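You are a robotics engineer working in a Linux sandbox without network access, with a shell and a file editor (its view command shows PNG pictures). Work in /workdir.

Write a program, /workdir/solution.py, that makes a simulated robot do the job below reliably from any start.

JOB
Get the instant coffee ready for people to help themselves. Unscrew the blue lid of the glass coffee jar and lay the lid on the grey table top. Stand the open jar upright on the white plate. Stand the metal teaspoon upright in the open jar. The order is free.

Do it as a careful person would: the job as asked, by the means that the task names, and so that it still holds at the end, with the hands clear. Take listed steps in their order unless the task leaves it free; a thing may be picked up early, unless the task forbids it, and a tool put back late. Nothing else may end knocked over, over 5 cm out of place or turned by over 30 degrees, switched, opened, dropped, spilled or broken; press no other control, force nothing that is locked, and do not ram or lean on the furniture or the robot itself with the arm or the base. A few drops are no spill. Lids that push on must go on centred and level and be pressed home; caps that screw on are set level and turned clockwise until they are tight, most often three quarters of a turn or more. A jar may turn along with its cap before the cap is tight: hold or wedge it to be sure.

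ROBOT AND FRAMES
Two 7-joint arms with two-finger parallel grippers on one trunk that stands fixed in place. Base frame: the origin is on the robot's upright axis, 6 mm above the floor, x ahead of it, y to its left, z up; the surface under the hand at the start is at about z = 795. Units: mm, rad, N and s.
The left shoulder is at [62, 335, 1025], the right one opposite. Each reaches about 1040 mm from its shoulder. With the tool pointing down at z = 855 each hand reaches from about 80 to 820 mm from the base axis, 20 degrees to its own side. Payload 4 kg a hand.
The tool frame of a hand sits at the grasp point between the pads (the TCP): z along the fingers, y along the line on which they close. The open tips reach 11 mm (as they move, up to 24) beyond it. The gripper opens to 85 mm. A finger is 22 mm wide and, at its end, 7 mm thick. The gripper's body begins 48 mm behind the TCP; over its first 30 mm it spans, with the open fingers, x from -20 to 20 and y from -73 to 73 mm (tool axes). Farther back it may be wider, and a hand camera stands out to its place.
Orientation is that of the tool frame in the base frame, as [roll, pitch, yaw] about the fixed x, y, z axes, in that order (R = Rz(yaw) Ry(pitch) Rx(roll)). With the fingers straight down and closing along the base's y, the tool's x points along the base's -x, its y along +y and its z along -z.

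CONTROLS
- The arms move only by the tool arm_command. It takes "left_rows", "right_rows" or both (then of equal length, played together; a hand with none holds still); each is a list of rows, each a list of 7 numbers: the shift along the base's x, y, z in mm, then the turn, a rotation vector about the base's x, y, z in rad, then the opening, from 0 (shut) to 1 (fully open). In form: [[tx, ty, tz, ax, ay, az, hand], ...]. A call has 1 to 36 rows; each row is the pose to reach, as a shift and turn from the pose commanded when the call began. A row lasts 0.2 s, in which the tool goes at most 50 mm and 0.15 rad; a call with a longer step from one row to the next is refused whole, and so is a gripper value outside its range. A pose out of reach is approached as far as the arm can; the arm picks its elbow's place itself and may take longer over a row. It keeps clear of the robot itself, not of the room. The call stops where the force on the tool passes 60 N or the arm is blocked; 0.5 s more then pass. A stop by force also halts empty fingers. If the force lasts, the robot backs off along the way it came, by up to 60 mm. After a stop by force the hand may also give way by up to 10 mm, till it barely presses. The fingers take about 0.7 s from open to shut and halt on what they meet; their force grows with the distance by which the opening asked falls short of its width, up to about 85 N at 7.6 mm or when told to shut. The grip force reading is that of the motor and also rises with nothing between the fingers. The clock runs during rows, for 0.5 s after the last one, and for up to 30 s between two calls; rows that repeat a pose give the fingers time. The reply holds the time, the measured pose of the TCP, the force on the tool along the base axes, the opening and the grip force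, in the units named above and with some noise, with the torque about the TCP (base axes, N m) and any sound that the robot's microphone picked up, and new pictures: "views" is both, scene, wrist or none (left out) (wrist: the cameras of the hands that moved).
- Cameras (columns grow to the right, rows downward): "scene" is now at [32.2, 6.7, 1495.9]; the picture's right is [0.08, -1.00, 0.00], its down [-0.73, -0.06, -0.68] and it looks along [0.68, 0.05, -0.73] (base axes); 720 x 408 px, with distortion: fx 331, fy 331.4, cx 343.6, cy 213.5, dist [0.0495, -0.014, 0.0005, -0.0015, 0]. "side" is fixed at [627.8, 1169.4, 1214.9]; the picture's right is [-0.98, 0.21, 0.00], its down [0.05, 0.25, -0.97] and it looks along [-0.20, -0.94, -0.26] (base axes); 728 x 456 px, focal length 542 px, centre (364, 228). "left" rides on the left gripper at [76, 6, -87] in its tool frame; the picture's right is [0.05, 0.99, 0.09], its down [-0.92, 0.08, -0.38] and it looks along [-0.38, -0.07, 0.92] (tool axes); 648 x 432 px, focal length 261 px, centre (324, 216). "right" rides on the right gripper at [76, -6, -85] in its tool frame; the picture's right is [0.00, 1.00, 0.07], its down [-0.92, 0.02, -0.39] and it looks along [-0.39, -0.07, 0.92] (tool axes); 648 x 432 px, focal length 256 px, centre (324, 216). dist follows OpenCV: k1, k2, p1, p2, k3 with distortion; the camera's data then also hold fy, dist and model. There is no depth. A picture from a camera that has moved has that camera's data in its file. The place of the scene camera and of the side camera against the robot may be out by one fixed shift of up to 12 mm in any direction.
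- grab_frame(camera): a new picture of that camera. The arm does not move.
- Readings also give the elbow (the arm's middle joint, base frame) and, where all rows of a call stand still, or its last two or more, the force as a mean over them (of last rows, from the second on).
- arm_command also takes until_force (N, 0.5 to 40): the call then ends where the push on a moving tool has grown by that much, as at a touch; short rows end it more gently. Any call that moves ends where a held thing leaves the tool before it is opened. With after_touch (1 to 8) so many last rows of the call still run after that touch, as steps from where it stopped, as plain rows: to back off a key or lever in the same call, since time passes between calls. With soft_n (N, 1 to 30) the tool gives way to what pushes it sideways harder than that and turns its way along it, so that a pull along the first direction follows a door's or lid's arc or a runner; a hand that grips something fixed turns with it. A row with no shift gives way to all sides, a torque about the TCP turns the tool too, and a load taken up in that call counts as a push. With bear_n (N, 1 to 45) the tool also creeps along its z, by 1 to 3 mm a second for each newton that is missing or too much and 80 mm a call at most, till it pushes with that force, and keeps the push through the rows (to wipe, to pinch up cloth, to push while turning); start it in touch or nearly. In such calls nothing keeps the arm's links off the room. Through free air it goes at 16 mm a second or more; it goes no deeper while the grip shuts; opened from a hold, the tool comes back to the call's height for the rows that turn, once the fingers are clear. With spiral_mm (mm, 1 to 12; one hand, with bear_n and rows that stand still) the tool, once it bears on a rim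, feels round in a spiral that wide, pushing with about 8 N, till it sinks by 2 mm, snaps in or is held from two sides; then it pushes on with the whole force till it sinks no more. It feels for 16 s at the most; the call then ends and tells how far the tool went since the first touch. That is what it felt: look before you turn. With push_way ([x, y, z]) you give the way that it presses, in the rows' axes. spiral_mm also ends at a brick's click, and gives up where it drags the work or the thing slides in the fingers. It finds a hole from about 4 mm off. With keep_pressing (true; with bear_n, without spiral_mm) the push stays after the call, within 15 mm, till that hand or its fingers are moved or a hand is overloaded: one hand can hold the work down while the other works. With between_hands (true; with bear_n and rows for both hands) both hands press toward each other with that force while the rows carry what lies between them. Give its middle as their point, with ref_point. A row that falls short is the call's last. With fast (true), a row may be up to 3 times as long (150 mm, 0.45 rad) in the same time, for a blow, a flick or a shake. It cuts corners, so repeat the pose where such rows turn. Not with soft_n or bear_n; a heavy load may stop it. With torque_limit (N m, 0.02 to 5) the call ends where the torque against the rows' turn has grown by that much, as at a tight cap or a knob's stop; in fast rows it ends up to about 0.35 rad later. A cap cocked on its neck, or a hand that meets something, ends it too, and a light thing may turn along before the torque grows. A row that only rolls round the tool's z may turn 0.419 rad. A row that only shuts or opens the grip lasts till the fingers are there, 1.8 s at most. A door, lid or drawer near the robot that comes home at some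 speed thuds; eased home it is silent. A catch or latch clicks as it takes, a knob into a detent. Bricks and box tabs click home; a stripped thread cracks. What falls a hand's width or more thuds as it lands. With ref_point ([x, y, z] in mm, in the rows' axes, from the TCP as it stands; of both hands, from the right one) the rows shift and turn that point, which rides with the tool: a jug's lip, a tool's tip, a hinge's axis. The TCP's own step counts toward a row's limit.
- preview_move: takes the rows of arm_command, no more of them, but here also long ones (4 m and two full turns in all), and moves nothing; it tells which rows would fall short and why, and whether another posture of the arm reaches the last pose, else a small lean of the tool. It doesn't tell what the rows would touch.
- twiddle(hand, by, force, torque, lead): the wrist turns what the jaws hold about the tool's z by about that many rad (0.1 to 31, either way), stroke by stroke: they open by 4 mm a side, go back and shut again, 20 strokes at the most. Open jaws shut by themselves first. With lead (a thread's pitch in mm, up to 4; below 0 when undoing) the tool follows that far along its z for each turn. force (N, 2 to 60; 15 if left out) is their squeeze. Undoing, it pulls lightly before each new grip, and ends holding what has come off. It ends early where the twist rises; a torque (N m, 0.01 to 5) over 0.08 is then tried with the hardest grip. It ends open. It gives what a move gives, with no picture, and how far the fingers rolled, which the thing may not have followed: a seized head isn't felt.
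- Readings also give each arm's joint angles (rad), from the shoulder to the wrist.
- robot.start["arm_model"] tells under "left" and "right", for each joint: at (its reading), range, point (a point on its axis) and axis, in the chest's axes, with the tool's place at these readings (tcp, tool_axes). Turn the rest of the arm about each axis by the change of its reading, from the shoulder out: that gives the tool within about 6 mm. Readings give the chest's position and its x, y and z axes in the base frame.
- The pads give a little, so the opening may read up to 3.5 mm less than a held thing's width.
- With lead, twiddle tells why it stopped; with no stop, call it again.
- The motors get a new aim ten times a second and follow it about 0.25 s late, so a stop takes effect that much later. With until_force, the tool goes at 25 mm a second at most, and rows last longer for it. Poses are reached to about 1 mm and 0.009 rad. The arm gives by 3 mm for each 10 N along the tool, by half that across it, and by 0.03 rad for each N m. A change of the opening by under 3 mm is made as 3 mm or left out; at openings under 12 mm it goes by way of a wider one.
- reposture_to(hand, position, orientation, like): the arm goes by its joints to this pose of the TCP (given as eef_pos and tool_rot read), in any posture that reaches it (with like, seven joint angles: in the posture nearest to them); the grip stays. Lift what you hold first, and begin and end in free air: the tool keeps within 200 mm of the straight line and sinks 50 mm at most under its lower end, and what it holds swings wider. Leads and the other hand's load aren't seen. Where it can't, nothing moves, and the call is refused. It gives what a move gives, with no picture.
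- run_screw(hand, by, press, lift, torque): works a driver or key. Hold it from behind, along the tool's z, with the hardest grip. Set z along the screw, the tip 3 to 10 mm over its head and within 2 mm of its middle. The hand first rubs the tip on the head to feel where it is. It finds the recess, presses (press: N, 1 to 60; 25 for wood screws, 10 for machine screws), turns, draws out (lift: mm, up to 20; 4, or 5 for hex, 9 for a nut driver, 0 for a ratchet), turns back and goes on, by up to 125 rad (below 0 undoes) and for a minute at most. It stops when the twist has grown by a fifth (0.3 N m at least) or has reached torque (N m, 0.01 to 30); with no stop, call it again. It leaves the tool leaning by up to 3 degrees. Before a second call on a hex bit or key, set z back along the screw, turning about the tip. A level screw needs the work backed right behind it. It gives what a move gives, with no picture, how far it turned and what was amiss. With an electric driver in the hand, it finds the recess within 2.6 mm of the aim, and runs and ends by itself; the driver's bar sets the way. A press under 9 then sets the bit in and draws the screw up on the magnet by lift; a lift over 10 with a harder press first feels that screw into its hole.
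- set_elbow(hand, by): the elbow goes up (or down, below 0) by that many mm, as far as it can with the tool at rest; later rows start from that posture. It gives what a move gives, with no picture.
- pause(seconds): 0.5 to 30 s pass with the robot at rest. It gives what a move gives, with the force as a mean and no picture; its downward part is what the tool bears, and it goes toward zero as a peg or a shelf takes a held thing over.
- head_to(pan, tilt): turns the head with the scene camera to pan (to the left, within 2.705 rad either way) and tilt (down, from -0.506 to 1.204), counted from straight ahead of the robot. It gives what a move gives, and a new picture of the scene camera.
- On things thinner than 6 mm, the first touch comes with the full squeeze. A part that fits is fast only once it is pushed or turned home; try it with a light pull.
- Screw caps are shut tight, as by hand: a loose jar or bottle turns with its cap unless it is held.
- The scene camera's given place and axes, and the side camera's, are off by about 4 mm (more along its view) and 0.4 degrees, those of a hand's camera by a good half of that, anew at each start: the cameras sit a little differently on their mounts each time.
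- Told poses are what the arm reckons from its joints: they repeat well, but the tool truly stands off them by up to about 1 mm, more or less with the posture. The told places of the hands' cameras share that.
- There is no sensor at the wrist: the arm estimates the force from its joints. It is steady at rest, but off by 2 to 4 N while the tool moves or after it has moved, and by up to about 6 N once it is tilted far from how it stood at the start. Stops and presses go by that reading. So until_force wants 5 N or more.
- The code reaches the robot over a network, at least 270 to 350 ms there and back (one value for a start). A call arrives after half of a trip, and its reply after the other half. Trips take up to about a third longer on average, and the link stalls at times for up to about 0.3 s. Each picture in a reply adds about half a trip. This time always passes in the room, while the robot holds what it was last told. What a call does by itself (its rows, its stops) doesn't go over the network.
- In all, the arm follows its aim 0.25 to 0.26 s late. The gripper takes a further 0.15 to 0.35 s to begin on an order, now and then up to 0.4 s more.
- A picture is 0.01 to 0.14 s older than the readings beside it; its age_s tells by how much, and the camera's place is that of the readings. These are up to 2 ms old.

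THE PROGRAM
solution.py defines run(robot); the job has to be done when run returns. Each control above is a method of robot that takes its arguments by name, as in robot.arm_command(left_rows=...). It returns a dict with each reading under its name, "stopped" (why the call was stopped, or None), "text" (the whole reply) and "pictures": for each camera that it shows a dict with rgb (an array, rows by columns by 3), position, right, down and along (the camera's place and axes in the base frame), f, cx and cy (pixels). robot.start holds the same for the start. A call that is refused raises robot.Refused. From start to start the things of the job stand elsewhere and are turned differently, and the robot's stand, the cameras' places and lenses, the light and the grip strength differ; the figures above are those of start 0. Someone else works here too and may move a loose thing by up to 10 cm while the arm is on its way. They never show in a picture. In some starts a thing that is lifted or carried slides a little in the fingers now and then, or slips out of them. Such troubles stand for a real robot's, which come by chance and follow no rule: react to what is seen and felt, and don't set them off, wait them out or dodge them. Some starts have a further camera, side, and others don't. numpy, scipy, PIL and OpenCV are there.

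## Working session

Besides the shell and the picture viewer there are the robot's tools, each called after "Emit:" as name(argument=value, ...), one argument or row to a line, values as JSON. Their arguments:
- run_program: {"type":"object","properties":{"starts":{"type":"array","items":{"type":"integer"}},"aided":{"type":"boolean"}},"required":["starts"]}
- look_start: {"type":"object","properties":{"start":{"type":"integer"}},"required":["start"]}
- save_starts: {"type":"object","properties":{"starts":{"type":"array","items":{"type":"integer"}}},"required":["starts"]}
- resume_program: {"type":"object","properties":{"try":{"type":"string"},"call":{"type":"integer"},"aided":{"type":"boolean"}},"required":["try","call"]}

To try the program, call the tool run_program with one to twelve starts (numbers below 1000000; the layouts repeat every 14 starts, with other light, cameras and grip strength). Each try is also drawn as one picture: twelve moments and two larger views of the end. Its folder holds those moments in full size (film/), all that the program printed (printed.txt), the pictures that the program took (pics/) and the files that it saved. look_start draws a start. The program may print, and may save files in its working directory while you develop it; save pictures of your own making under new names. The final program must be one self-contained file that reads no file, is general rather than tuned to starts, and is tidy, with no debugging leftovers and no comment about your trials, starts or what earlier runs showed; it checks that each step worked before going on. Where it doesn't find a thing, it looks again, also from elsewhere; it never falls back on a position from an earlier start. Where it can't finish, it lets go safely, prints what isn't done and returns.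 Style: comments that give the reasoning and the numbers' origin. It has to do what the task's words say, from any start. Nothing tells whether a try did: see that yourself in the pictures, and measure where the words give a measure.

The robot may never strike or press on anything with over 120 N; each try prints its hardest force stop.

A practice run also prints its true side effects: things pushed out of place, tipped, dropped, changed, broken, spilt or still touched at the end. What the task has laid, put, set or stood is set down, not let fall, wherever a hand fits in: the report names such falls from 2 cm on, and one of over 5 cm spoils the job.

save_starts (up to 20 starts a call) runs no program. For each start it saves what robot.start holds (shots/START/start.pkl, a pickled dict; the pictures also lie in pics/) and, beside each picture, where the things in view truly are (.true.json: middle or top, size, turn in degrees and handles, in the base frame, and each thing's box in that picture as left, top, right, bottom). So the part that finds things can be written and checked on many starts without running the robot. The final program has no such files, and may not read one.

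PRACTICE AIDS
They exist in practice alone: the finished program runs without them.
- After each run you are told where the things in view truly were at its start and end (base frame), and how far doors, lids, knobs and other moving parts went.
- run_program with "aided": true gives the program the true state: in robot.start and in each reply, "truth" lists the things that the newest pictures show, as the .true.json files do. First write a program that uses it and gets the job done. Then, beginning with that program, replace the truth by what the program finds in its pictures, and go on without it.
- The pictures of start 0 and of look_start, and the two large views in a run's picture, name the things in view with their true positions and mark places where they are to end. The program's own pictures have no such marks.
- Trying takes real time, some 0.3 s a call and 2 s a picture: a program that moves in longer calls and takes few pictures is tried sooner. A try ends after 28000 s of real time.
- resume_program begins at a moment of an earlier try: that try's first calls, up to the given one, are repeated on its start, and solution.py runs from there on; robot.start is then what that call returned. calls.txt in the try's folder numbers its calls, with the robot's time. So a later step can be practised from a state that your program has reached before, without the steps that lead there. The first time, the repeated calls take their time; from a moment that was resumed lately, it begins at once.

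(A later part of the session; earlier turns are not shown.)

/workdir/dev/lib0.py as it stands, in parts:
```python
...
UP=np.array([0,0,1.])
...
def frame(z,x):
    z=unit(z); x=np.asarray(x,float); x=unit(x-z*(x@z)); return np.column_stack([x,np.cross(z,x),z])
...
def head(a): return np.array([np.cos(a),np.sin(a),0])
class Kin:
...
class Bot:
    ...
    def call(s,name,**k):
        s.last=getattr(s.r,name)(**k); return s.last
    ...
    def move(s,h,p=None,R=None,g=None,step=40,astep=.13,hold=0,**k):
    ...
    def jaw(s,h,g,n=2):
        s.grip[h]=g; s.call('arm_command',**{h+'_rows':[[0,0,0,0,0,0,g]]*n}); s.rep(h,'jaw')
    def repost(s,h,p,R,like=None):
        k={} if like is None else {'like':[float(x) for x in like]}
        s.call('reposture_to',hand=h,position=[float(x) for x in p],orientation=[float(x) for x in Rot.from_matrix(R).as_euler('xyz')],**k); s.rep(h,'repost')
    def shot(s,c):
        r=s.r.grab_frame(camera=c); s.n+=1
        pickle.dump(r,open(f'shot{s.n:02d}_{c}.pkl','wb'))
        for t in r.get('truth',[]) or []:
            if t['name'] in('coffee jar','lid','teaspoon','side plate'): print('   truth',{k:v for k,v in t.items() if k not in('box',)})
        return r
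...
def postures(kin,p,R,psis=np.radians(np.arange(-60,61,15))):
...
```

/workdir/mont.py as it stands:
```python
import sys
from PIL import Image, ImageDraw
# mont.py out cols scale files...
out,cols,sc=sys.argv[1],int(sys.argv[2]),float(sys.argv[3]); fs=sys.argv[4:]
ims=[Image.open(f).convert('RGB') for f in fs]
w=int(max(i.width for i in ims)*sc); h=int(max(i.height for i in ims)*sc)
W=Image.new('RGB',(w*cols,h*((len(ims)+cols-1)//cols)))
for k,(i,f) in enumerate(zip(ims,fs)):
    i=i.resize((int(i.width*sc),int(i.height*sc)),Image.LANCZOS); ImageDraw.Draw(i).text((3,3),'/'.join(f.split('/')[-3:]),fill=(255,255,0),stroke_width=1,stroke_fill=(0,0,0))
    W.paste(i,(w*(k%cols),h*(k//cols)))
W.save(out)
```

Emit:
run_program(
  starts=[0],
  aided=true,
)

```text
start 0: the program ran to its end; ended at 81 s after 46 calls; force stops 0; side effects: coffee jar is still touched; picture: runs/003_start0/film.png
truly, at the start (base frame, mm): coffee jar middle [738.0, 64.0, 876.0], turned -178.0 degrees; sorting table top top [524.0, 60.0, 795.0], turned -85.0 degrees; side plate middle [694.0, 361.0, 804.0], turned 163.0 degrees; teaspoon middle [661.0, -61.0, 802.0], turned 92.0 degrees; original contract middle [461.0, -126.0, 796.0], turned -76.0 degrees; requisition form middle [394.0, 180.0, 795.0], its own corners [[253.0, 287.0, 795.0], [255.0, 71.0, 795.0], [534.0, 74.0, 795.0], [532.0, 290.0, 795.0]], 100% lying open; lid middle [738.0, 64.0, 948.0], turned -178.0 degrees
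truly, at the end (base frame, mm): coffee jar middle [611.0, 29.0, 876.0], turned -179.0 degrees; sorting table top top [524.0, 60.0, 795.0], turned -85.0 degrees; side plate middle [694.0, 361.0, 804.0], turned 163.0 degrees; teaspoon middle [661.0, -61.0, 802.0], turned 92.0 degrees; lid middle [612.0, 29.0, 948.0], turned -179.0 degrees; original contract middle [461.0, -126.0, 796.0], turned -76.0 degrees; requisition form middle [394.0, 180.0, 795.0], its own corners [[253.0, 287.0, 795.0], [255.0, 71.0, 795.0], [534.0, 74.0, 795.0], [532.0, 290.0, 795.0]], 100% lying open; blank paper block middle [422.0, -409.0, 809.0], turned -89.0 degrees; mug middle [681.0, -306.0, 842.0], turned -92.0 degrees
': 163.0, 'tilt': 0, 'foot_top_z': [794.0, 814.0]}
   truth {'name': 'teaspoon', 'centre': [661.0, -61.0, 802.0], 'size': [140.0, 29.0, 14.0], 'yaw': 92.0, 'tilt': 0, 'foot_top_z': [794.0, 809.0], 'handles': [[662.0, -81.0, 801.0]]}
   truth {'name': 'lid', 'centre': [740.0, 63.0, 962.0], 'size': [66.0, 65.0, 26.0], 'yaw': -179.0, 'tilt': 1, 'foot_top_z': [949.0, 976.0]}
move err 1.9 left t 77.6 [610.0, 30.4, 881.9] [-3.133, -1.396, -1.009] F [-1.2, 0.6, -6.7] M [-0.28, -0.52, 0.32] w 76.6 76.9 q [-0.009, 1.023, -0.161, 2.026, 0.93, -1.227, 0.005] stop None
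move err 10.3 left t 80.0 [610.4, 29.6, 865.3] [-3.129, -1.396, -1.012] F [-1.3, 0.2, -3.8] M [-0.23, -0.6, 0.41] w 76.6 76.9 q [-0.007, 1.066, -0.161, 2.011, 0.927, -1.241, 0.031] stop stopped in row 8 (left hand): the force on the tool changed by as much as was asked; the commanded pose now lies on the row's line, as far along as the tool got
time_s: 80.0
left_eef_pos: [610.4, 29.6, 865.3]
left_tool_rot: [-3.129, -1.396, -1.012]
left_ft_force: [-1.3, 0.2, -3.8]
left_moment: [-0.23, -0.6, 0.41]
left_grip_width: 76.6
left_grasp_force: 76.9
left_joint angles: [-0.007, 1.066, -0.161, 2.011, 0.927, -1.241, 0.031]
left_elbow: [428.1, 338.0, 1229.0]
right_eef_pos: [450.5, -329.8, 1125.0]
right_tool_rot: [-3.14, 0.002, -0.001]
right_ft_force: [0.1, -1.3, 0.4]
right_moment: [0.1, 0.09, -0.08]
right_grip_width: 85.1
right_grasp_force: 0.1
right_joint angles: [0.007, 0.182, 0.016, 1.401, -0.003, 1.559, 0.005]
right_elbow: [136.3, -335.0, 1439.1]
left joints allow a turn about the tool's z of: [4.014, -5.934]
chest position: [0.1, -0.0, 1024.8]
chest axes: [[1.0, 0.0, -0.0001], [0.0, 1.0, 0.0], [0.0001, 0.0, 1.0]]
head pan, tilt: [0.077, 0.826]
stopped in row 8 (left hand): the force on the tool changed by as much as was asked; the commanded pose now lies on the row's line, as far along as the tool got
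   truth {'name': 'coffee jar', 'centre': [611.0, 29.0, 876.0], 'size': [80.0, 80.0, 163.0], 'yaw': -179.0, 'tilt': 1, 'foot_top_z': [794.0, 958.0]}
   truth {'name': 'side plate', 'centre': [694.0, 361.0, 804.0], 'size': [200.0, 197.0, 20.0], 'yaw': 163.0, 'tilt': 0, 'foot_top_z': [794.0, 814.0]}
   truth {'name': 'teaspoon', 'centre': [661.0, -61.0, 802.0], 'size': [140.0, 29.0, 14.0], 'yaw': 92.0, 'tilt': 0, 'foot_top_z': [794.0, 809.0], 'handles': [[662.0, -81.0, 801.0]]}
   truth {'name': 'lid', 'centre': [612.0, 29.0, 948.0], 'size': [66.0, 65.0, 26.0], 'yaw': -179.0, 'tilt': 1, 'foot_top_z': [935.0, 962.0]}
```

```bash
cd /workdir/runs/003_start0; grep -E "^(move|jaw|repost)|mean|coffee jar" printed.txt | cut -c1-220; ls pics/*.png; cd /workdir; python3 mont.py pics/a.png 2 1 $(ls runs/003_start0/pics/*.png | grep -v 000_)
```

```text
repost right t 7.9 [450.3, -330.2, 1125.0] [-3.14, 0.002, -0.001] F [1.0, 0.7, 0.2] M [-0.1, 0.4, -0.04] w 85.1 0.0 q [0.007, 0.182, 0.016, 1.401, -0.003, 1.559, 0.007] stop None
repost left t 18.5 [656.7, 190.1, 994.8] [-3.133, -1.395, -1.004] F [0.0, -1.0, -1.0] M [-0.12, -0.49, 0.23] w 85.1 0.1 q [-0.286, 0.778, -0.031, 1.861, 1.389, -1.248, -0.496] stop None
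move err 0.3 left t 20.0 [657.2, 190.2, 885.2] [3.14, -1.401, -1.004] F [-1.2, -0.5, -0.3] M [-0.2, -0.41, 0.31] w 85.1 0.0 q [-0.286, 1.038, -0.028, 1.822, 1.34, -1.306, -0.272] stop None
   truth {'name': 'coffee jar', 'centre': [738.0, 64.0, 876.0], 'size': [80.0, 80.0, 163.0], 'yaw': -178.0, 'tilt': 0, 'foot_top_z': [794.0, 957.0]}
   truth {'name': 'coffee jar', 'centre': [738.0, 64.0, 876.0], 'size': [80.0, 80.0, 163.0], 'yaw': -178.0, 'tilt': 0, 'foot_top_z': [794.0, 957.0]}
move err 0.8 left t 22.2 [694.9, 132.0, 859.6] [-3.129, -1.394, -1.014] F [-2.1, 0.0, -0.2] M [-0.11, -0.43, 0.47] w 85.1 0.1 q [-0.178, 1.112, -0.08, 1.716, 1.229, -1.21, -0.272] stop None
   truth {'name': 'coffee jar', 'centre': [738.0, 64.0, 876.0], 'size': [80.0, 80.0, 163.0], 'yaw': -178.0, 'tilt': 0, 'foot_top_z': [794.0, 957.0]}
   truth {'name': 'coffee jar', 'centre': [738.0, 64.0, 876.0], 'size': [80.0, 80.0, 163.0], 'yaw': -178.0, 'tilt': 0, 'foot_top_z': [794.0, 957.0]}
   truth {'name': 'coffee jar', 'centre': [738.0, 64.0, 876.0], 'size': [80.0, 80.0, 163.0], 'yaw': -178.0, 'tilt': 0, 'foot_top_z': [794.0, 957.0]}
move err 1.5 left t 25.6 [737.9, 62.6, 860.5] [-3.128, -1.394, -1.016] F [-2.1, -0.6, -0.1] M [-0.04, -0.53, 0.48] w 85.1 0.1 q [-0.059, 1.148, -0.129, 1.566, 1.147, -1.084, -0.339] stop None
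   truth {'name': 'coffee jar', 'centre': [738.0, 64.0, 876.0], 'size': [80.0, 80.0, 163.0], 'yaw': -178.0, 'tilt': 0, 'foot_top_z': [794.0, 957.0]}
   truth {'name': 'coffee jar', 'centre': [738.0, 64.0, 876.0], 'size': [80.0, 80.0, 163.0], 'yaw': -178.0, 'tilt': 0, 'foot_top_z': [794.0, 957.0]}
move err 0.7 left t 27.5 [738.2, 64.7, 860.0] [3.089, -1.398, -0.939] F [-1.7, -1.7, -0.1] M [0.01, -0.51, 0.51] w 85.1 0.0 q [-0.065, 1.15, -0.133, 1.573, 1.136, -1.087, -0.337] stop None
jaw left t 29.9 [738.0, 64.7, 860.0] [3.091, -1.398, -0.94] F [-1.4, -1.4, -0.1] M [-0.07, -0.47, 0.5] w 74.9 81.8 q [-0.065, 1.15, -0.133, 1.573, 1.136, -1.087, -0.337] stop None
jaw left t 31.5 [738.0, 64.8, 860.1] [3.087, -1.398, -0.937] F [-1.7, -1.8, -0.1] M [0.0, -0.47, 0.49] w 84.8 0.0 q [-0.065, 1.15, -0.133, 1.573, 1.136, -1.087, -0.337] stop None
move err 0.6 left t 32.7 [737.7, 63.9, 849.5] [-3.098, -1.396, -1.049] F [-1.9, -2.8, 0.7] M [0.06, -0.43, 0.66] w 84.8 0.1 q [-0.051, 1.173, -0.108, 1.553, 1.141, -1.11, -0.328] stop None
jaw left t 34.8 [737.7, 64.4, 849.7] [-3.102, -1.397, -1.044] F [-2.0, -2.6, 0.5] M [0.05, -0.49, 0.65] w 77.2 80.9 q [-0.052, 1.173, -0.108, 1.555, 1.141, -1.11, -0.328] stop None
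jaw left t 36.4 [737.6, 64.0, 849.7] [-3.102, -1.397, -1.044] F [-1.2, -3.0, 0.1] M [-0.01, -0.46, 0.58] w 85.1 0.0 q [-0.052, 1.173, -0.11, 1.555, 1.141, -1.11, -0.328] stop None
move err 0.6 left t 37.8 [738.4, 64.0, 870.5] [3.138, -1.393, -0.991] F [-0.9, -0.8, -1.4] M [-0.26, -0.53, 0.34] w 85.1 0.1 q [-0.052, 1.124, -0.115, 1.578, 1.14, -1.087, -0.358] stop None
jaw left t 40.1 [737.9, 64.0, 870.1] [3.136, -1.394, -0.991] F [-1.2, -0.5, -1.2] M [-0.24, -0.5, 0.38] w 78.5 82.1 q [-0.052, 1.126, -0.115, 1.578, 1.14, -1.089, -0.356] stop None
jaw left t 41.7 [737.9, 64.0, 870.1] [3.136, -1.394, -0.991] F [-1.0, -0.7, -1.4] M [-0.24, -0.53, 0.34] w 85.1 0.0 q [-0.052, 1.126, -0.115, 1.578, 1.14, -1.089, -0.356] stop None
move err 0.9 left t 42.7 [738.5, 64.6, 879.6] [3.114, -1.4, -0.977] F [-1.0, -1.7, -1.5] M [-0.2, -0.58, 0.39] w 85.1 0.0 q [-0.059, 1.112, -0.119, 1.574, 1.159, -1.089, -0.38] stop None
jaw left t 45.0 [738.0, 64.4, 880.2] [3.133, -1.4, -0.995] F [-0.8, -1.2, -1.2] M [-0.2, -0.56, 0.4] w 79.5 82.5 q [-0.058, 1.11, -0.119, 1.578, 1.155, -1.089, -0.375] stop None
jaw left t 46.5 [738.0, 64.4, 880.2] [3.131, -1.4, -0.993] F [-0.9, -1.4, -1.1] M [-0.13, -0.55, 0.41] w 85.1 0.0 q [-0.058, 1.11, -0.119, 1.578, 1.155, -1.089, -0.375] stop None
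move err 0.6 left t 47.5 [738.2, 63.5, 889.8] [3.129, -1.398, -0.992] F [-0.8, -1.8, -1.8] M [-0.24, -0.6, 0.39] w 85.1 0.1 q [-0.058, 1.089, -0.12, 1.583, 1.161, -1.08, -0.389] stop None
jaw left t 49.3 [738.3, 63.4, 890.3] [3.13, -1.4, -0.984] F [-1.6, -0.8, -0.7] M [-0.18, -0.49, 0.44] w 79.5 82.4 q [-0.056, 1.087, -0.122, 1.59, 1.15, -1.079, -0.382] stop None
jaw left t 50.9 [738.3, 63.5, 890.2] [3.126, -1.4, -0.981] F [-1.2, -1.4, -1.2] M [-0.18, -0.56, 0.43] w 85.1 0.1 q [-0.058, 1.087, -0.122, 1.59, 1.15, -1.079, -0.382] stop None
move err 0.7 left t 51.9 [737.7, 64.4, 899.5] [-3.136, -1.391, -1.01] F [-0.4, -0.5, -0.6] M [-0.13, -0.5, 0.29] w 85.1 0.1 q [-0.058, 1.063, -0.119, 1.59, 1.173, -1.068, -0.408] stop None
jaw left t 54.2 [737.8, 64.7, 900.0] [-3.129, -1.391, -1.019] F [-0.5, -0.2, -0.4] M [-0.24, -0.42, 0.25] w 79.5 82.4 q [-0.059, 1.063, -0.119, 1.59, 1.173, -1.068, -0.408] stop None
jaw left t 55.9 [737.8, 64.7, 900.1] [-3.13, -1.391, -1.017] F [-0.3, -0.6, -0.3] M [-0.14, -0.45, 0.28] w 85.1 0.1 q [-0.059, 1.063, -0.119, 1.59, 1.173, -1.068, -0.408] stop None
move err 1.1 left t 57.1 [738.7, 63.5, 914.3] [3.126, -1.398, -0.981] F [-1.1, -0.8, -1.9] M [-0.4, -0.58, 0.29] w 85.1 0.1 q [-0.059, 1.035, -0.127, 1.6, 1.164, -1.058, -0.422] stop None
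jaw left t 59.4 [738.5, 63.5, 914.1] [3.126, -1.398, -0.981] F [-1.6, -0.5, -1.5] M [-0.46, -0.52, 0.3] w 79.5 81.9 q [-0.059, 1.037, -0.127, 1.6, 1.164, -1.059, -0.422] stop None
jaw left t 61.0 [738.5, 63.5, 914.1] [3.124, -1.398, -0.979] F [-1.0, -1.0, -1.8] M [-0.38, -0.58, 0.29] w 85.1 0.0 q [-0.059, 1.037, -0.127, 1.6, 1.164, -1.059, -0.422] stop None
move err 0.7 left t 62.3 [737.5, 63.9, 925.5] [3.122, -1.398, -0.977] F [-0.8, -1.5, -1.2] M [-0.21, -0.55, 0.3] w 85.1 0.1 q [-0.061, 1.012, -0.129, 1.609, 1.171, -1.051, -0.44] stop None
jaw left t 64.1 [738.0, 64.2, 926.1] [-3.138, -1.396, -1.003] F [-1.1, -1.1, 2.3] M [-0.02, -0.51, 0.34] w 72.3 82.7 q [-0.063, 1.011, -0.129, 1.604, 1.178, -1.051, -0.443] stop None
jaw left t 65.6 [737.9, 64.1, 925.0] [-3.138, -1.396, -1.003] F [-1.2, -1.1, -0.2] M [-0.07, -0.48, 0.36] w 85.1 0.2 q [-0.063, 1.012, -0.129, 1.604, 1.178, -1.051, -0.44] stop None
move err 0.7 left t 67.8 [737.8, 63.7, 860.6] [-3.136, -1.398, -1.005] F [-1.1, -1.1, -0.8] M [-0.2, -0.46, 0.36] w 85.1 0.0 q [-0.052, 1.15, -0.113, 1.567, 1.14, -1.101, -0.342] stop None
jaw left t 69.7 [737.7, 64.3, 860.5] [-3.138, -1.398, -1.005] F [-1.1, -0.7, -0.8] M [-0.23, -0.52, 0.35] w 74.9 82.5 q [-0.054, 1.148, -0.113, 1.567, 1.141, -1.1, -0.342] stop None
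   truth {'name': 'coffee jar', 'centre': [739.0, 63.0, 876.0], 'size': [80.0, 80.0, 163.0], 'yaw': -179.0, 'tilt': 0, 'foot_top_z': [794.0, 958.0]}
left_mean force: [-1.01, -0.71, -0.79]
right_mean force: [-0.19, -0.88, 0.11]
move err 1.1 left t 73.1 [737.7, 63.7, 879.0] [-3.138, -1.395, -1.003] F [-0.5, -0.9, -7.9] M [-0.35, -0.43, 0.22] w 76.6 1.8 q [-0.056, 1.107, -0.119, 1.583, 1.15, -1.084, -0.37] stop None
left_mean force: [-0.73, -1.07, -6.77]
right_mean force: [-0.19, -0.87, 0.13]
   truth {'name': 'coffee jar', 'centre': [739.0, 63.0, 890.0], 'size': [80.0, 80.0, 163.0], 'yaw': -179.0, 'tilt': 1, 'foot_top_z': [808.0, 972.0]}
move err 1.9 left t 77.6 [610.0, 30.4, 881.9] [-3.133, -1.396, -1.009] F [-1.2, 0.6, -6.7] M [-0.28, -0.52, 0.32] w 76.6 76.9 q [-0.009, 1.023, -0.161, 2.026, 0.93, -1.227, 0.005] stop None
move err 10.3 left t 80.0 [610.4, 29.6, 865.3] [-3.129, -1.396, -1.012] F [-1.3, 0.2, -3.8] M [-0.23, -0.6, 0.41] w 76.6 76.9 q [-0.007, 1.066, -0.161, 2.011, 0.927, -1.241, 0.031] stop stopped in row 8 (left hand): the 
   truth {'name': 'coffee jar', 'centre': [611.0, 29.0, 876.0], 'size': [80.0, 80.0, 163.0], 'yaw': -179.0, 'tilt': 1, 'foot_top_z': [794.0, 958.0]}
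pics/000_left.png
pics/000_right.png
pics/000_scene.png
pics/000_side.png
pics/006_left.png
pics/007_side.png
pics/009_left.png
pics/010_side.png
pics/011_scene.png
pics/013_left.png
pics/014_side.png
pics/048_side.png
pics/053_side.png
pics/057_side.png
```

View /workdir/pics/a.png

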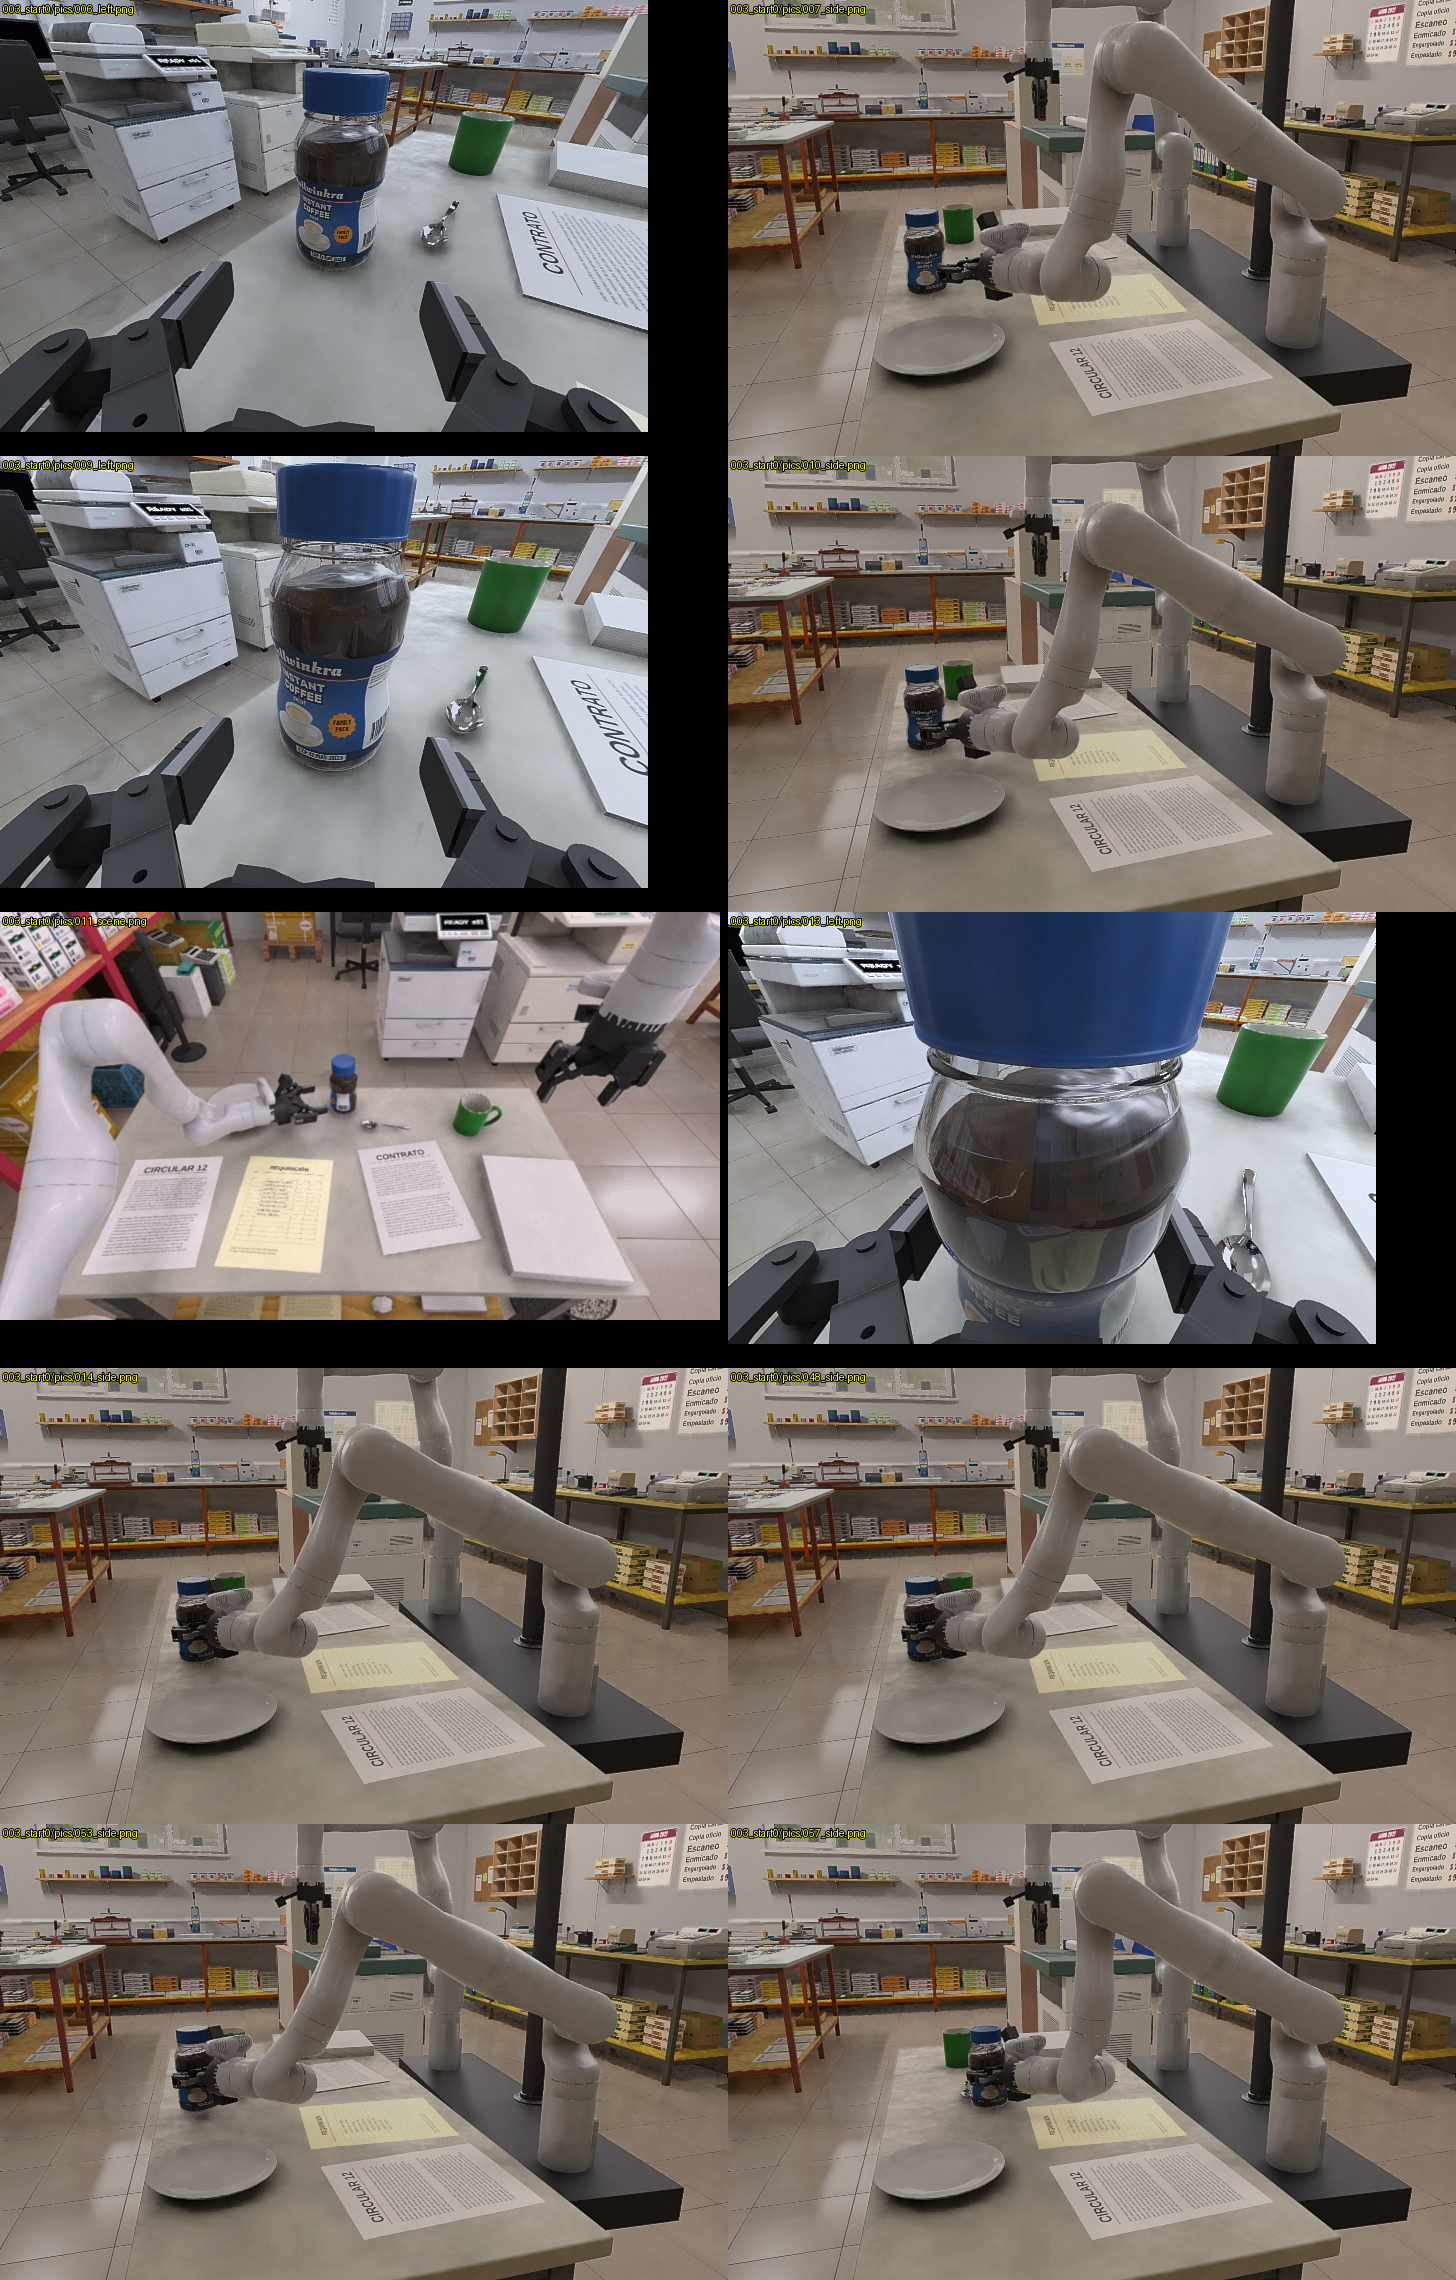

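```bash
cd /workdir/dev; cat > e2.py <<'E'
def run(robot):
    b=Bot(robot)
    kl=Kin(robot.start,'left'); kr=Kin(robot.start,'right')
    DOWN=frame(-UP,[1,0,0]); p=np.array([520,-100,1000.])
    b.repost('right',p+UP*100,DOWN,postures(kr,p,DOWN)[0])
    R=frame([0,-1,0.3],UP); pl=np.array([520,130,1080.])
    b.repost('left',pl+[0,100,0],R,postures(kl,pl+[0,100,0],R)[0])
    b.move('right',p,DOWN); b.move('left',pl,R); b.shot('left')
    b.jaw('right',0.1); b.shot('left')
    b.move('right',p,frame(-UP,[0,1,0])); b.shot('left'); b.jaw('right',1); b.shot('left')
    b.move('right',p,DOWN);b.move('right',p,frame(-UP,[0,-1,0])); b.shot('left'); b.jaw('right',.35); b.shot('left')
E
cat lib0.py e2.py > ../solution.py
```

```text
(no output)
```

Emit:
run_program(
  starts=[2],
  aided=true,
)

```text
start 2: the program crashed; ended at 10 s after 2 calls; force stops 0; side effects: none; picture: runs/004_start2/film.png
truly, at the start (base frame, mm): coffee jar middle [643.0, 52.0, 889.0], turned -67.0 degrees; sorting table top top [502.0, -31.0, 808.0], turned -96.0 degrees; side plate middle [709.0, 257.0, 818.0], turned 179.0 degrees; teaspoon middle [728.0, -281.0, 815.0], turned 107.0 degrees; original contract middle [384.0, -181.0, 810.0], turned -106.0 degrees; lid middle [643.0, 52.0, 961.0], turned -67.0 degrees; requisition form middle [397.0, 111.0, 808.0], its own corners [[279.0, 242.0, 808.0], [241.0, 30.0, 808.0], [515.0, -20.0, 808.0], [554.0, 193.0, 808.0]], 100% lying open
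truly, at the end (base frame, mm): coffee jar middle [643.0, 52.0, 889.0], turned -67.0 degrees; sorting table top top [502.0, -31.0, 808.0], turned -96.0 degrees; side plate middle [709.0, 257.0, 818.0], turned 179.0 degrees; teaspoon middle [728.0, -281.0, 815.0], turned 107.0 degrees; lid middle [643.0, 52.0, 961.0], turned -67.0 degrees; original contract middle [384.0, -181.0, 810.0], turned -106.0 degrees; requisition form middle [397.0, 111.0, 808.0], its own corners [[279.0, 242.0, 808.0], [241.0, 30.0, 808.0], [515.0, -20.0, 808.0], [554.0, 193.0, 808.0]], 100% lying open
repost right t 9.4 [519.8, -99.7, 1099.7] [-3.14, 0.004, 0.002] F [-0.3, -0.5, -1.1] M [0.31, -0.18, -0.33] w 85.1 0.0 q [0.48, 0.497, 0.038, 1.025, -0.021, 1.623, -0.445] stop None
Traceback (most recent call last):
  File "solution.py", line 96, in run
    b.repost('left',pl+[0,100,0],R,postures(kl,pl+[0,100,0],R)[0])
    ~~~~~~~~^^^^^^^^^^^^^^^^^^^^^^^^^^^^^^^^^^^^^^^^^^^^^^^^^^^^^^
  File "solution.py", line 60, in repost
    s.call('reposture_to',hand=h,position=[float(x) for x in p],orientation=[float(x) for x in Rot.from_matrix(R).as_euler('xyz')],**k); s.rep(h,'repost')
    ~~~~~~^^^^^^^^^^^^^^^^^^^^^^^^^^^^^^^^^^^^^^^^^^^^^^^^^^^^^^^^^^^^^^^^^^^^^^^^^^^^^^^^^^^^^^^^^^^^^^^^^^^^^^^^^^^^^^^^^^^^^^^^^^^^^
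  File "solution.py", line 40, in call
    s.last=getattr(s.r,name)(**k); return s.last
           ~~~~~~~~~~~~~~~~~^^^^^
Refused: it found no way there; nothing moved
```

```bash
cd /workdir/dev; cat > e2.py <<'E'
def run(robot):
    b=Bot(robot)
    kl=Kin(robot.start,'left'); kr=Kin(robot.start,'right')
    DOWN=frame(-UP,[1,0,0]); p=np.array([520,-150,1000.])
    b.repost('right',p+[0,-200,100],DOWN,postures(kr,p,DOWN)[0])
    R=frame([0,-1,-0.],UP); pl=np.array([520,80,1120.])
    print(postures(kl,pl,R)[0])
    b.repost('left',pl,R,postures(kl,pl,R)[0])
    b.move('right',p,DOWN); b.shot('left')
    b.jaw('right',0.1); b.shot('left')
    b.move('right',p,frame(-UP,[0,1,0])); b.shot('left'); b.jaw('right',1); b.shot('left')
    b.move('right',p,DOWN);b.move('right',p,frame(-UP,[0,-1,0])); b.shot('left'); b.jaw('right',.35); b.shot('left')
E
cat lib0.py e2.py > ../solution.py
```

```text
(no output)
```

Emit:
run_program(
  starts=[2],
  aided=true,
)

```text
start 2: the program ran to its end; ended at 35 s after 15 calls; force stops 0; side effects: none; picture: runs/005_start2/film.png
truly, at the start (base frame, mm): coffee jar middle [643.0, 52.0, 889.0], turned -67.0 degrees; sorting table top top [502.0, -31.0, 808.0], turned -96.0 degrees; side plate middle [709.0, 257.0, 818.0], turned 179.0 degrees; teaspoon middle [728.0, -281.0, 815.0], turned 107.0 degrees; original contract middle [384.0, -181.0, 810.0], turned -106.0 degrees; lid middle [643.0, 52.0, 961.0], turned -67.0 degrees; requisition form middle [397.0, 111.0, 808.0], its own corners [[279.0, 242.0, 808.0], [241.0, 30.0, 808.0], [515.0, -20.0, 808.0], [554.0, 193.0, 808.0]], 100% lying open
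truly, at the end (base frame, mm): coffee jar middle [643.0, 52.0, 889.0], turned -67.0 degrees; sorting table top top [502.0, -31.0, 808.0], turned -96.0 degrees; side plate middle [709.0, 257.0, 818.0], turned 179.0 degrees; teaspoon middle [728.0, -281.0, 815.0], turned 107.0 degrees; lid middle [643.0, 52.0, 961.0], turned -67.0 degrees; original contract middle [384.0, -181.0, 810.0], turned -106.0 degrees; requisition form middle [397.0, 111.0, 808.0], its own corners [[279.0, 242.0, 808.0], [241.0, 30.0, 808.0], [515.0, -20.0, 808.0], [554.0, 193.0, 808.0]], 100% lying open; mug middle [643.0, -465.0, 855.0], turned -37.0 degrees; blank paper block middle [335.0, -474.0, 823.0], turned -101.0 degrees; circular middle [426.0, 380.0, 808.0], its own corners [[293.0, 495.0, 808.0], [281.0, 280.0, 808.0], [560.0, 264.0, 808.0], [572.0, 480.0, 808.0]], 100% lying open
, -0.21] w 85.1 0.1 q [0.136, 0.506, -0.379, 1.377, 0.185, 1.293, 1.042] stop None
   truth {'name': 'coffee jar', 'centre': [643.0, 52.0, 889.0], 'size': [80.0, 80.0, 163.0], 'yaw': -67.0, 'tilt': 0, 'foot_top_z': [808.0, 971.0]}
   truth {'name': 'side plate', 'centre': [709.0, 257.0, 818.0], 'size': [200.0, 197.0, 20.0], 'yaw': 179.0, 'tilt': 0, 'foot_top_z': [808.0, 828.0]}
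   truth {'name': 'teaspoon', 'centre': [728.0, -281.0, 815.0], 'size': [140.0, 29.0, 14.0], 'yaw': 107.0, 'tilt': 0, 'foot_top_z': [808.0, 822.0], 'handles': [[733.0, -300.0, 815.0]]}
   truth {'name': 'lid', 'centre': [643.0, 52.0, 961.0], 'size': [66.0, 65.0, 26.0], 'yaw': -67.0, 'tilt': 0, 'foot_top_z': [948.0, 974.0]}
move err 0.4 right t 28.7 [520.2, -149.8, 999.7] [3.142, -0.002, 0.0] F [1.7, 0.8, 0.1] M [-0.02, 0.09, -0.2] w 85.1 0.0 q [0.358, 0.476, -0.021, 1.384, 0.012, 1.281, -0.38] stop None
move err 0.6 right t 32.1 [519.4, -149.9, 1000.2] [3.14, 0.005, -1.566] F [1.1, 0.6, -0.1] M [0.04, 0.05, -0.11] w 85.1 0.0 q [0.572, 0.48, 0.328, 1.396, -0.161, 1.292, -1.801] stop None
   truth {'name': 'coffee jar', 'centre': [643.0, 52.0, 889.0], 'size': [80.0, 80.0, 163.0], 'yaw': -67.0, 'tilt': 0, 'foot_top_z': [808.0, 971.0]}
   truth {'name': 'side plate', 'centre': [709.0, 257.0, 818.0], 'size': [200.0, 197.0, 20.0], 'yaw': 179.0, 'tilt': 0, 'foot_top_z': [808.0, 828.0]}
   truth {'name': 'teaspoon', 'centre': [728.0, -281.0, 815.0], 'size': [140.0, 29.0, 14.0], 'yaw': 107.0, 'tilt': 0, 'foot_top_z': [808.0, 822.0], 'handles': [[733.0, -300.0, 815.0]]}
   truth {'name': 'lid', 'centre': [643.0, 52.0, 961.0], 'size': [66.0, 65.0, 26.0], 'yaw': -67.0, 'tilt': 0, 'foot_top_z': [948.0, 974.0]}
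jaw right t 34.8 [520.3, -149.8, 1000.0] [3.14, 0.005, -1.567] F [0.5, 0.4, 0.2] M [0.08, 0.0, -0.13] w 30.4 0.0 q [0.572, 0.482, 0.328, 1.393, -0.161, 1.293, -1.801] stop None
   truth {'name': 'coffee jar', 'centre': [643.0, 52.0, 889.0], 'size': [80.0, 80.0, 163.0], 'yaw': -67.0, 'tilt': 0, 'foot_top_z': [808.0, 971.0]}
   truth {'name': 'side plate', 'centre': [709.0, 257.0, 818.0], 'size': [200.0, 197.0, 20.0], 'yaw': 179.0, 'tilt': 0, 'foot_top_z': [808.0, 828.0]}
   truth {'name': 'teaspoon', 'centre': [728.0, -281.0, 815.0], 'size': [140.0, 29.0, 14.0], 'yaw': 107.0, 'tilt': 0, 'foot_top_z': [808.0, 822.0], 'handles': [[733.0, -300.0, 815.0]]}
   truth {'name': 'lid', 'centre': [643.0, 52.0, 961.0], 'size': [66.0, 65.0, 26.0], 'yaw': -67.0, 'tilt': 0, 'foot_top_z': [948.0, 974.0]}
```

```bash
cd /workdir/dev; cat > cam.py <<'E'
import numpy as np, cv2, json
def load(f):
    c=json.load(open(f.replace('.png','.json')))
    for k in('position','right','down','along'): c[k]=np.array(c[k])
    c['rgb']=cv2.imread(f)[:,:,::-1].copy(); return c
def project(c,P):
    d=np.asarray(P,float)-c['position']; z=d@c['along']; x=d@c['right']/z; y=d@c['down']/z
    if 'dist' in c:
        k1,k2,p1,p2,k3=c['dist']; r=x*x+y*y; g=1+r*(k1+r*(k2+r*k3))
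        x,y=x*g+2*p1*x*y+p2*(r+2*x*x),y*g+p1*(r+2*y*y)+2*p2*x*y
    return np.stack([c['f']*x+c['cx'],c.get('fy',c['f'])*y+c['cy']],-1)
def ortho(c,o,ex,ey,xr,yr,s,grid=20):
    xs=np.arange(xr[0],xr[1],1/s); ys=np.arange(yr[0],yr[1],1/s)
    P=np.array(o)+xs[None,:,None]*np.array(ex)+ys[:,None,None]*np.array(ey)
    uv=project(c,P).astype(np.float32)-.5
    im=cv2.remap(c['rgb'],uv[...,0],uv[...,1],cv2.INTER_CUBIC)
    if grid:
        g=im.copy()
        for x in range(-1000,1000,grid):
            cv2.line(g,(int((x-xr[0])*s),0),(int((x-xr[0])*s),9999),(255,0,0) if x==0 else (0,255,0),1)
            cv2.line(g,(0,int((x-yr[0])*s)),(9999,int((x-yr[0])*s)),(255,0,0) if x==0 else (0,255,0),1)
        im=cv2.addWeighted(im,.7,g,.3,0)
    return im
E
python3 -c "
from cam import *
import glob
fs=sorted(glob.glob('../runs/005_start2/pics/*left.png'))[1:]
ims=[ortho(load(f),[520,-150,1000],[1,0,0],[0,0,-1],(-130,130),(-230,40),2) for f in fs]
cv2.imwrite('../pics/a.png',np.vstack([np.hstack(ims[:3]),np.hstack(ims[3:])])[:,:,::-1])
"; grep -E "^(move|repost|\[)" ../runs/005_start2/printed.txt
```

```text
repost right t 7.9 [519.9, -350.0, 1099.9] [3.14, 0.004, 0.002] F [1.3, 0.6, 0.0] M [0.02, 0.24, -0.08] w 85.1 0.0 q [-0.007, 0.356, 0.059, 1.246, -0.019, 1.543, 0.066] stop None
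[-0.12891427  0.65930501  0.          1.76746528 -1.47327857  1.65516753
repost left t 13.3 [520.5, 80.1, 1120.4] [0.792, -1.567, 0.78] F [2.0, 0.7, 1.8] M [0.12, 0.09, -0.27] w 85.1 0.0 q [-0.124, 0.66, 0.012, 1.77, -1.478, 1.665, 2.431] stop None
move err 0.4 right t 15.4 [520.3, -150.1, 999.8] [3.138, 0.002, 0.0] F [0.8, 0.0, 1.1] M [0.03, 0.05, -0.12] w 85.1 0.1 q [0.36, 0.478, -0.021, 1.379, 0.012, 1.286, -0.38] stop None
move err 0.4 right t 22.0 [519.8, -150.3, 999.9] [3.141, -0.003, 1.568] F [1.2, 0.8, 0.1] M [-0.01, 0.15, -0.24] w 8.9 0.1 q [0.136, 0.506, -0.38, 1.377, 0.185, 1.292, 1.044] stop None
move err 0.4 right t 28.7 [520.2, -149.8, 999.7] [3.142, -0.002, 0.0] F [1.7, 0.8, 0.1] M [-0.02, 0.09, -0.2] w 85.1 0.0 q [0.358, 0.476, -0.021, 1.384, 0.012, 1.281, -0.38] stop None
move err 0.6 right t 32.1 [519.4, -149.9, 1000.2] [3.14, 0.005, -1.566] F [1.1, 0.6, -0.1] M [0.04, 0.05, -0.11] w 85.1 0.0 q [0.572, 0.48, 0.328, 1.396, -0.161, 1.292, -1.801] stop None
```

View /workdir/pics/a.png

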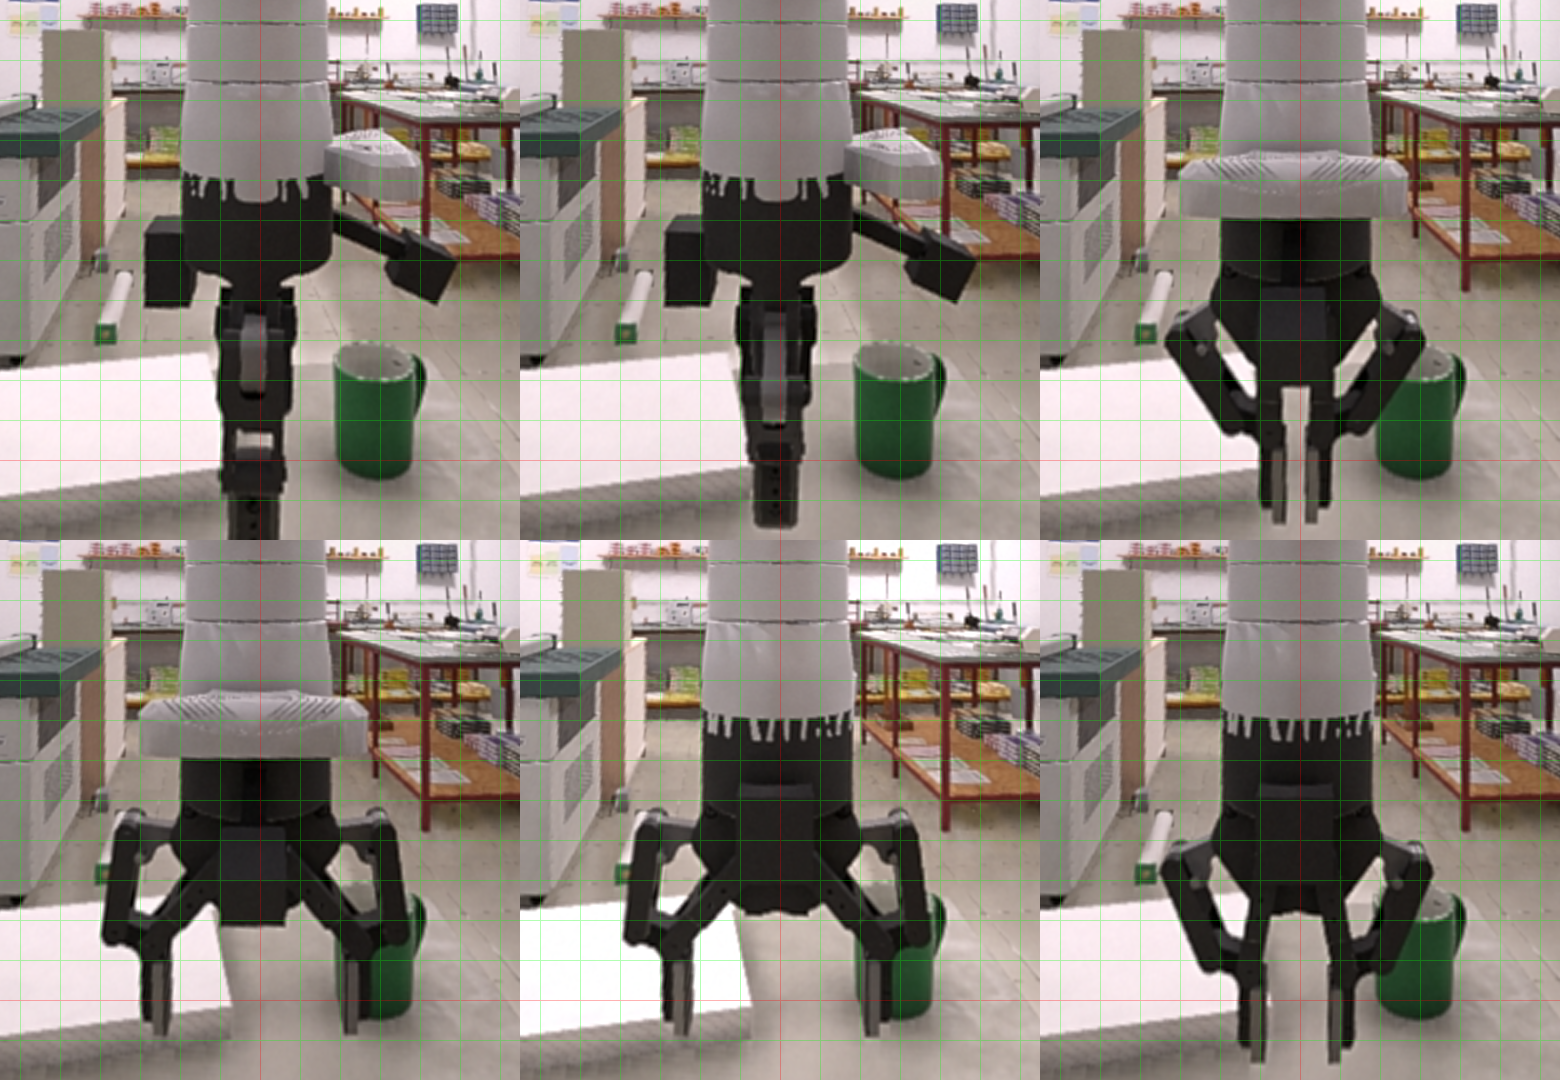

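```bash
cd /workdir/dev; python3 -c "
import pickle
d=pickle.load(open('../shots/0/start.pkl','rb'))
print('START0=',repr({k:d[k] for k in ('arm_model','chest axes','chest position')}))" > model0.py; tail -3 ../runs/003_start0/calls.txt; cat > e3.py <<'E'
def run(robot):
    b=Bot(robot); print(robot.start.keys())
    kl=Kin(START0,'left'); kr=Kin(START0,'right')
    J=np.array([611.5,29,794.5])
    R=frame(-UP,head(0.6))
    b.move('right',J+UP*230,R); b.shot('right')
    b.move('right',J+UP*162,R,step=15); b.shot('right'); b.shot('left'); b.shot('side')
    b.call('twiddle',hand='right',by=-12,force=40,torque=3,lead=-3); print(b.last['text'])
    b.shot('right'); b.shot('left'); b.shot('side')
E
cat lib0.py model0.py e3.py > ../solution.py
```

```text
44 77.6 s arm_command
45 80.0 s arm_command
46 80.3 s grab_frame
```

Emit:
resume_program(
  try="003_start0",
  call=56,
  aided=true,
)

```text
refused: call: 1 to 46 in that try
```

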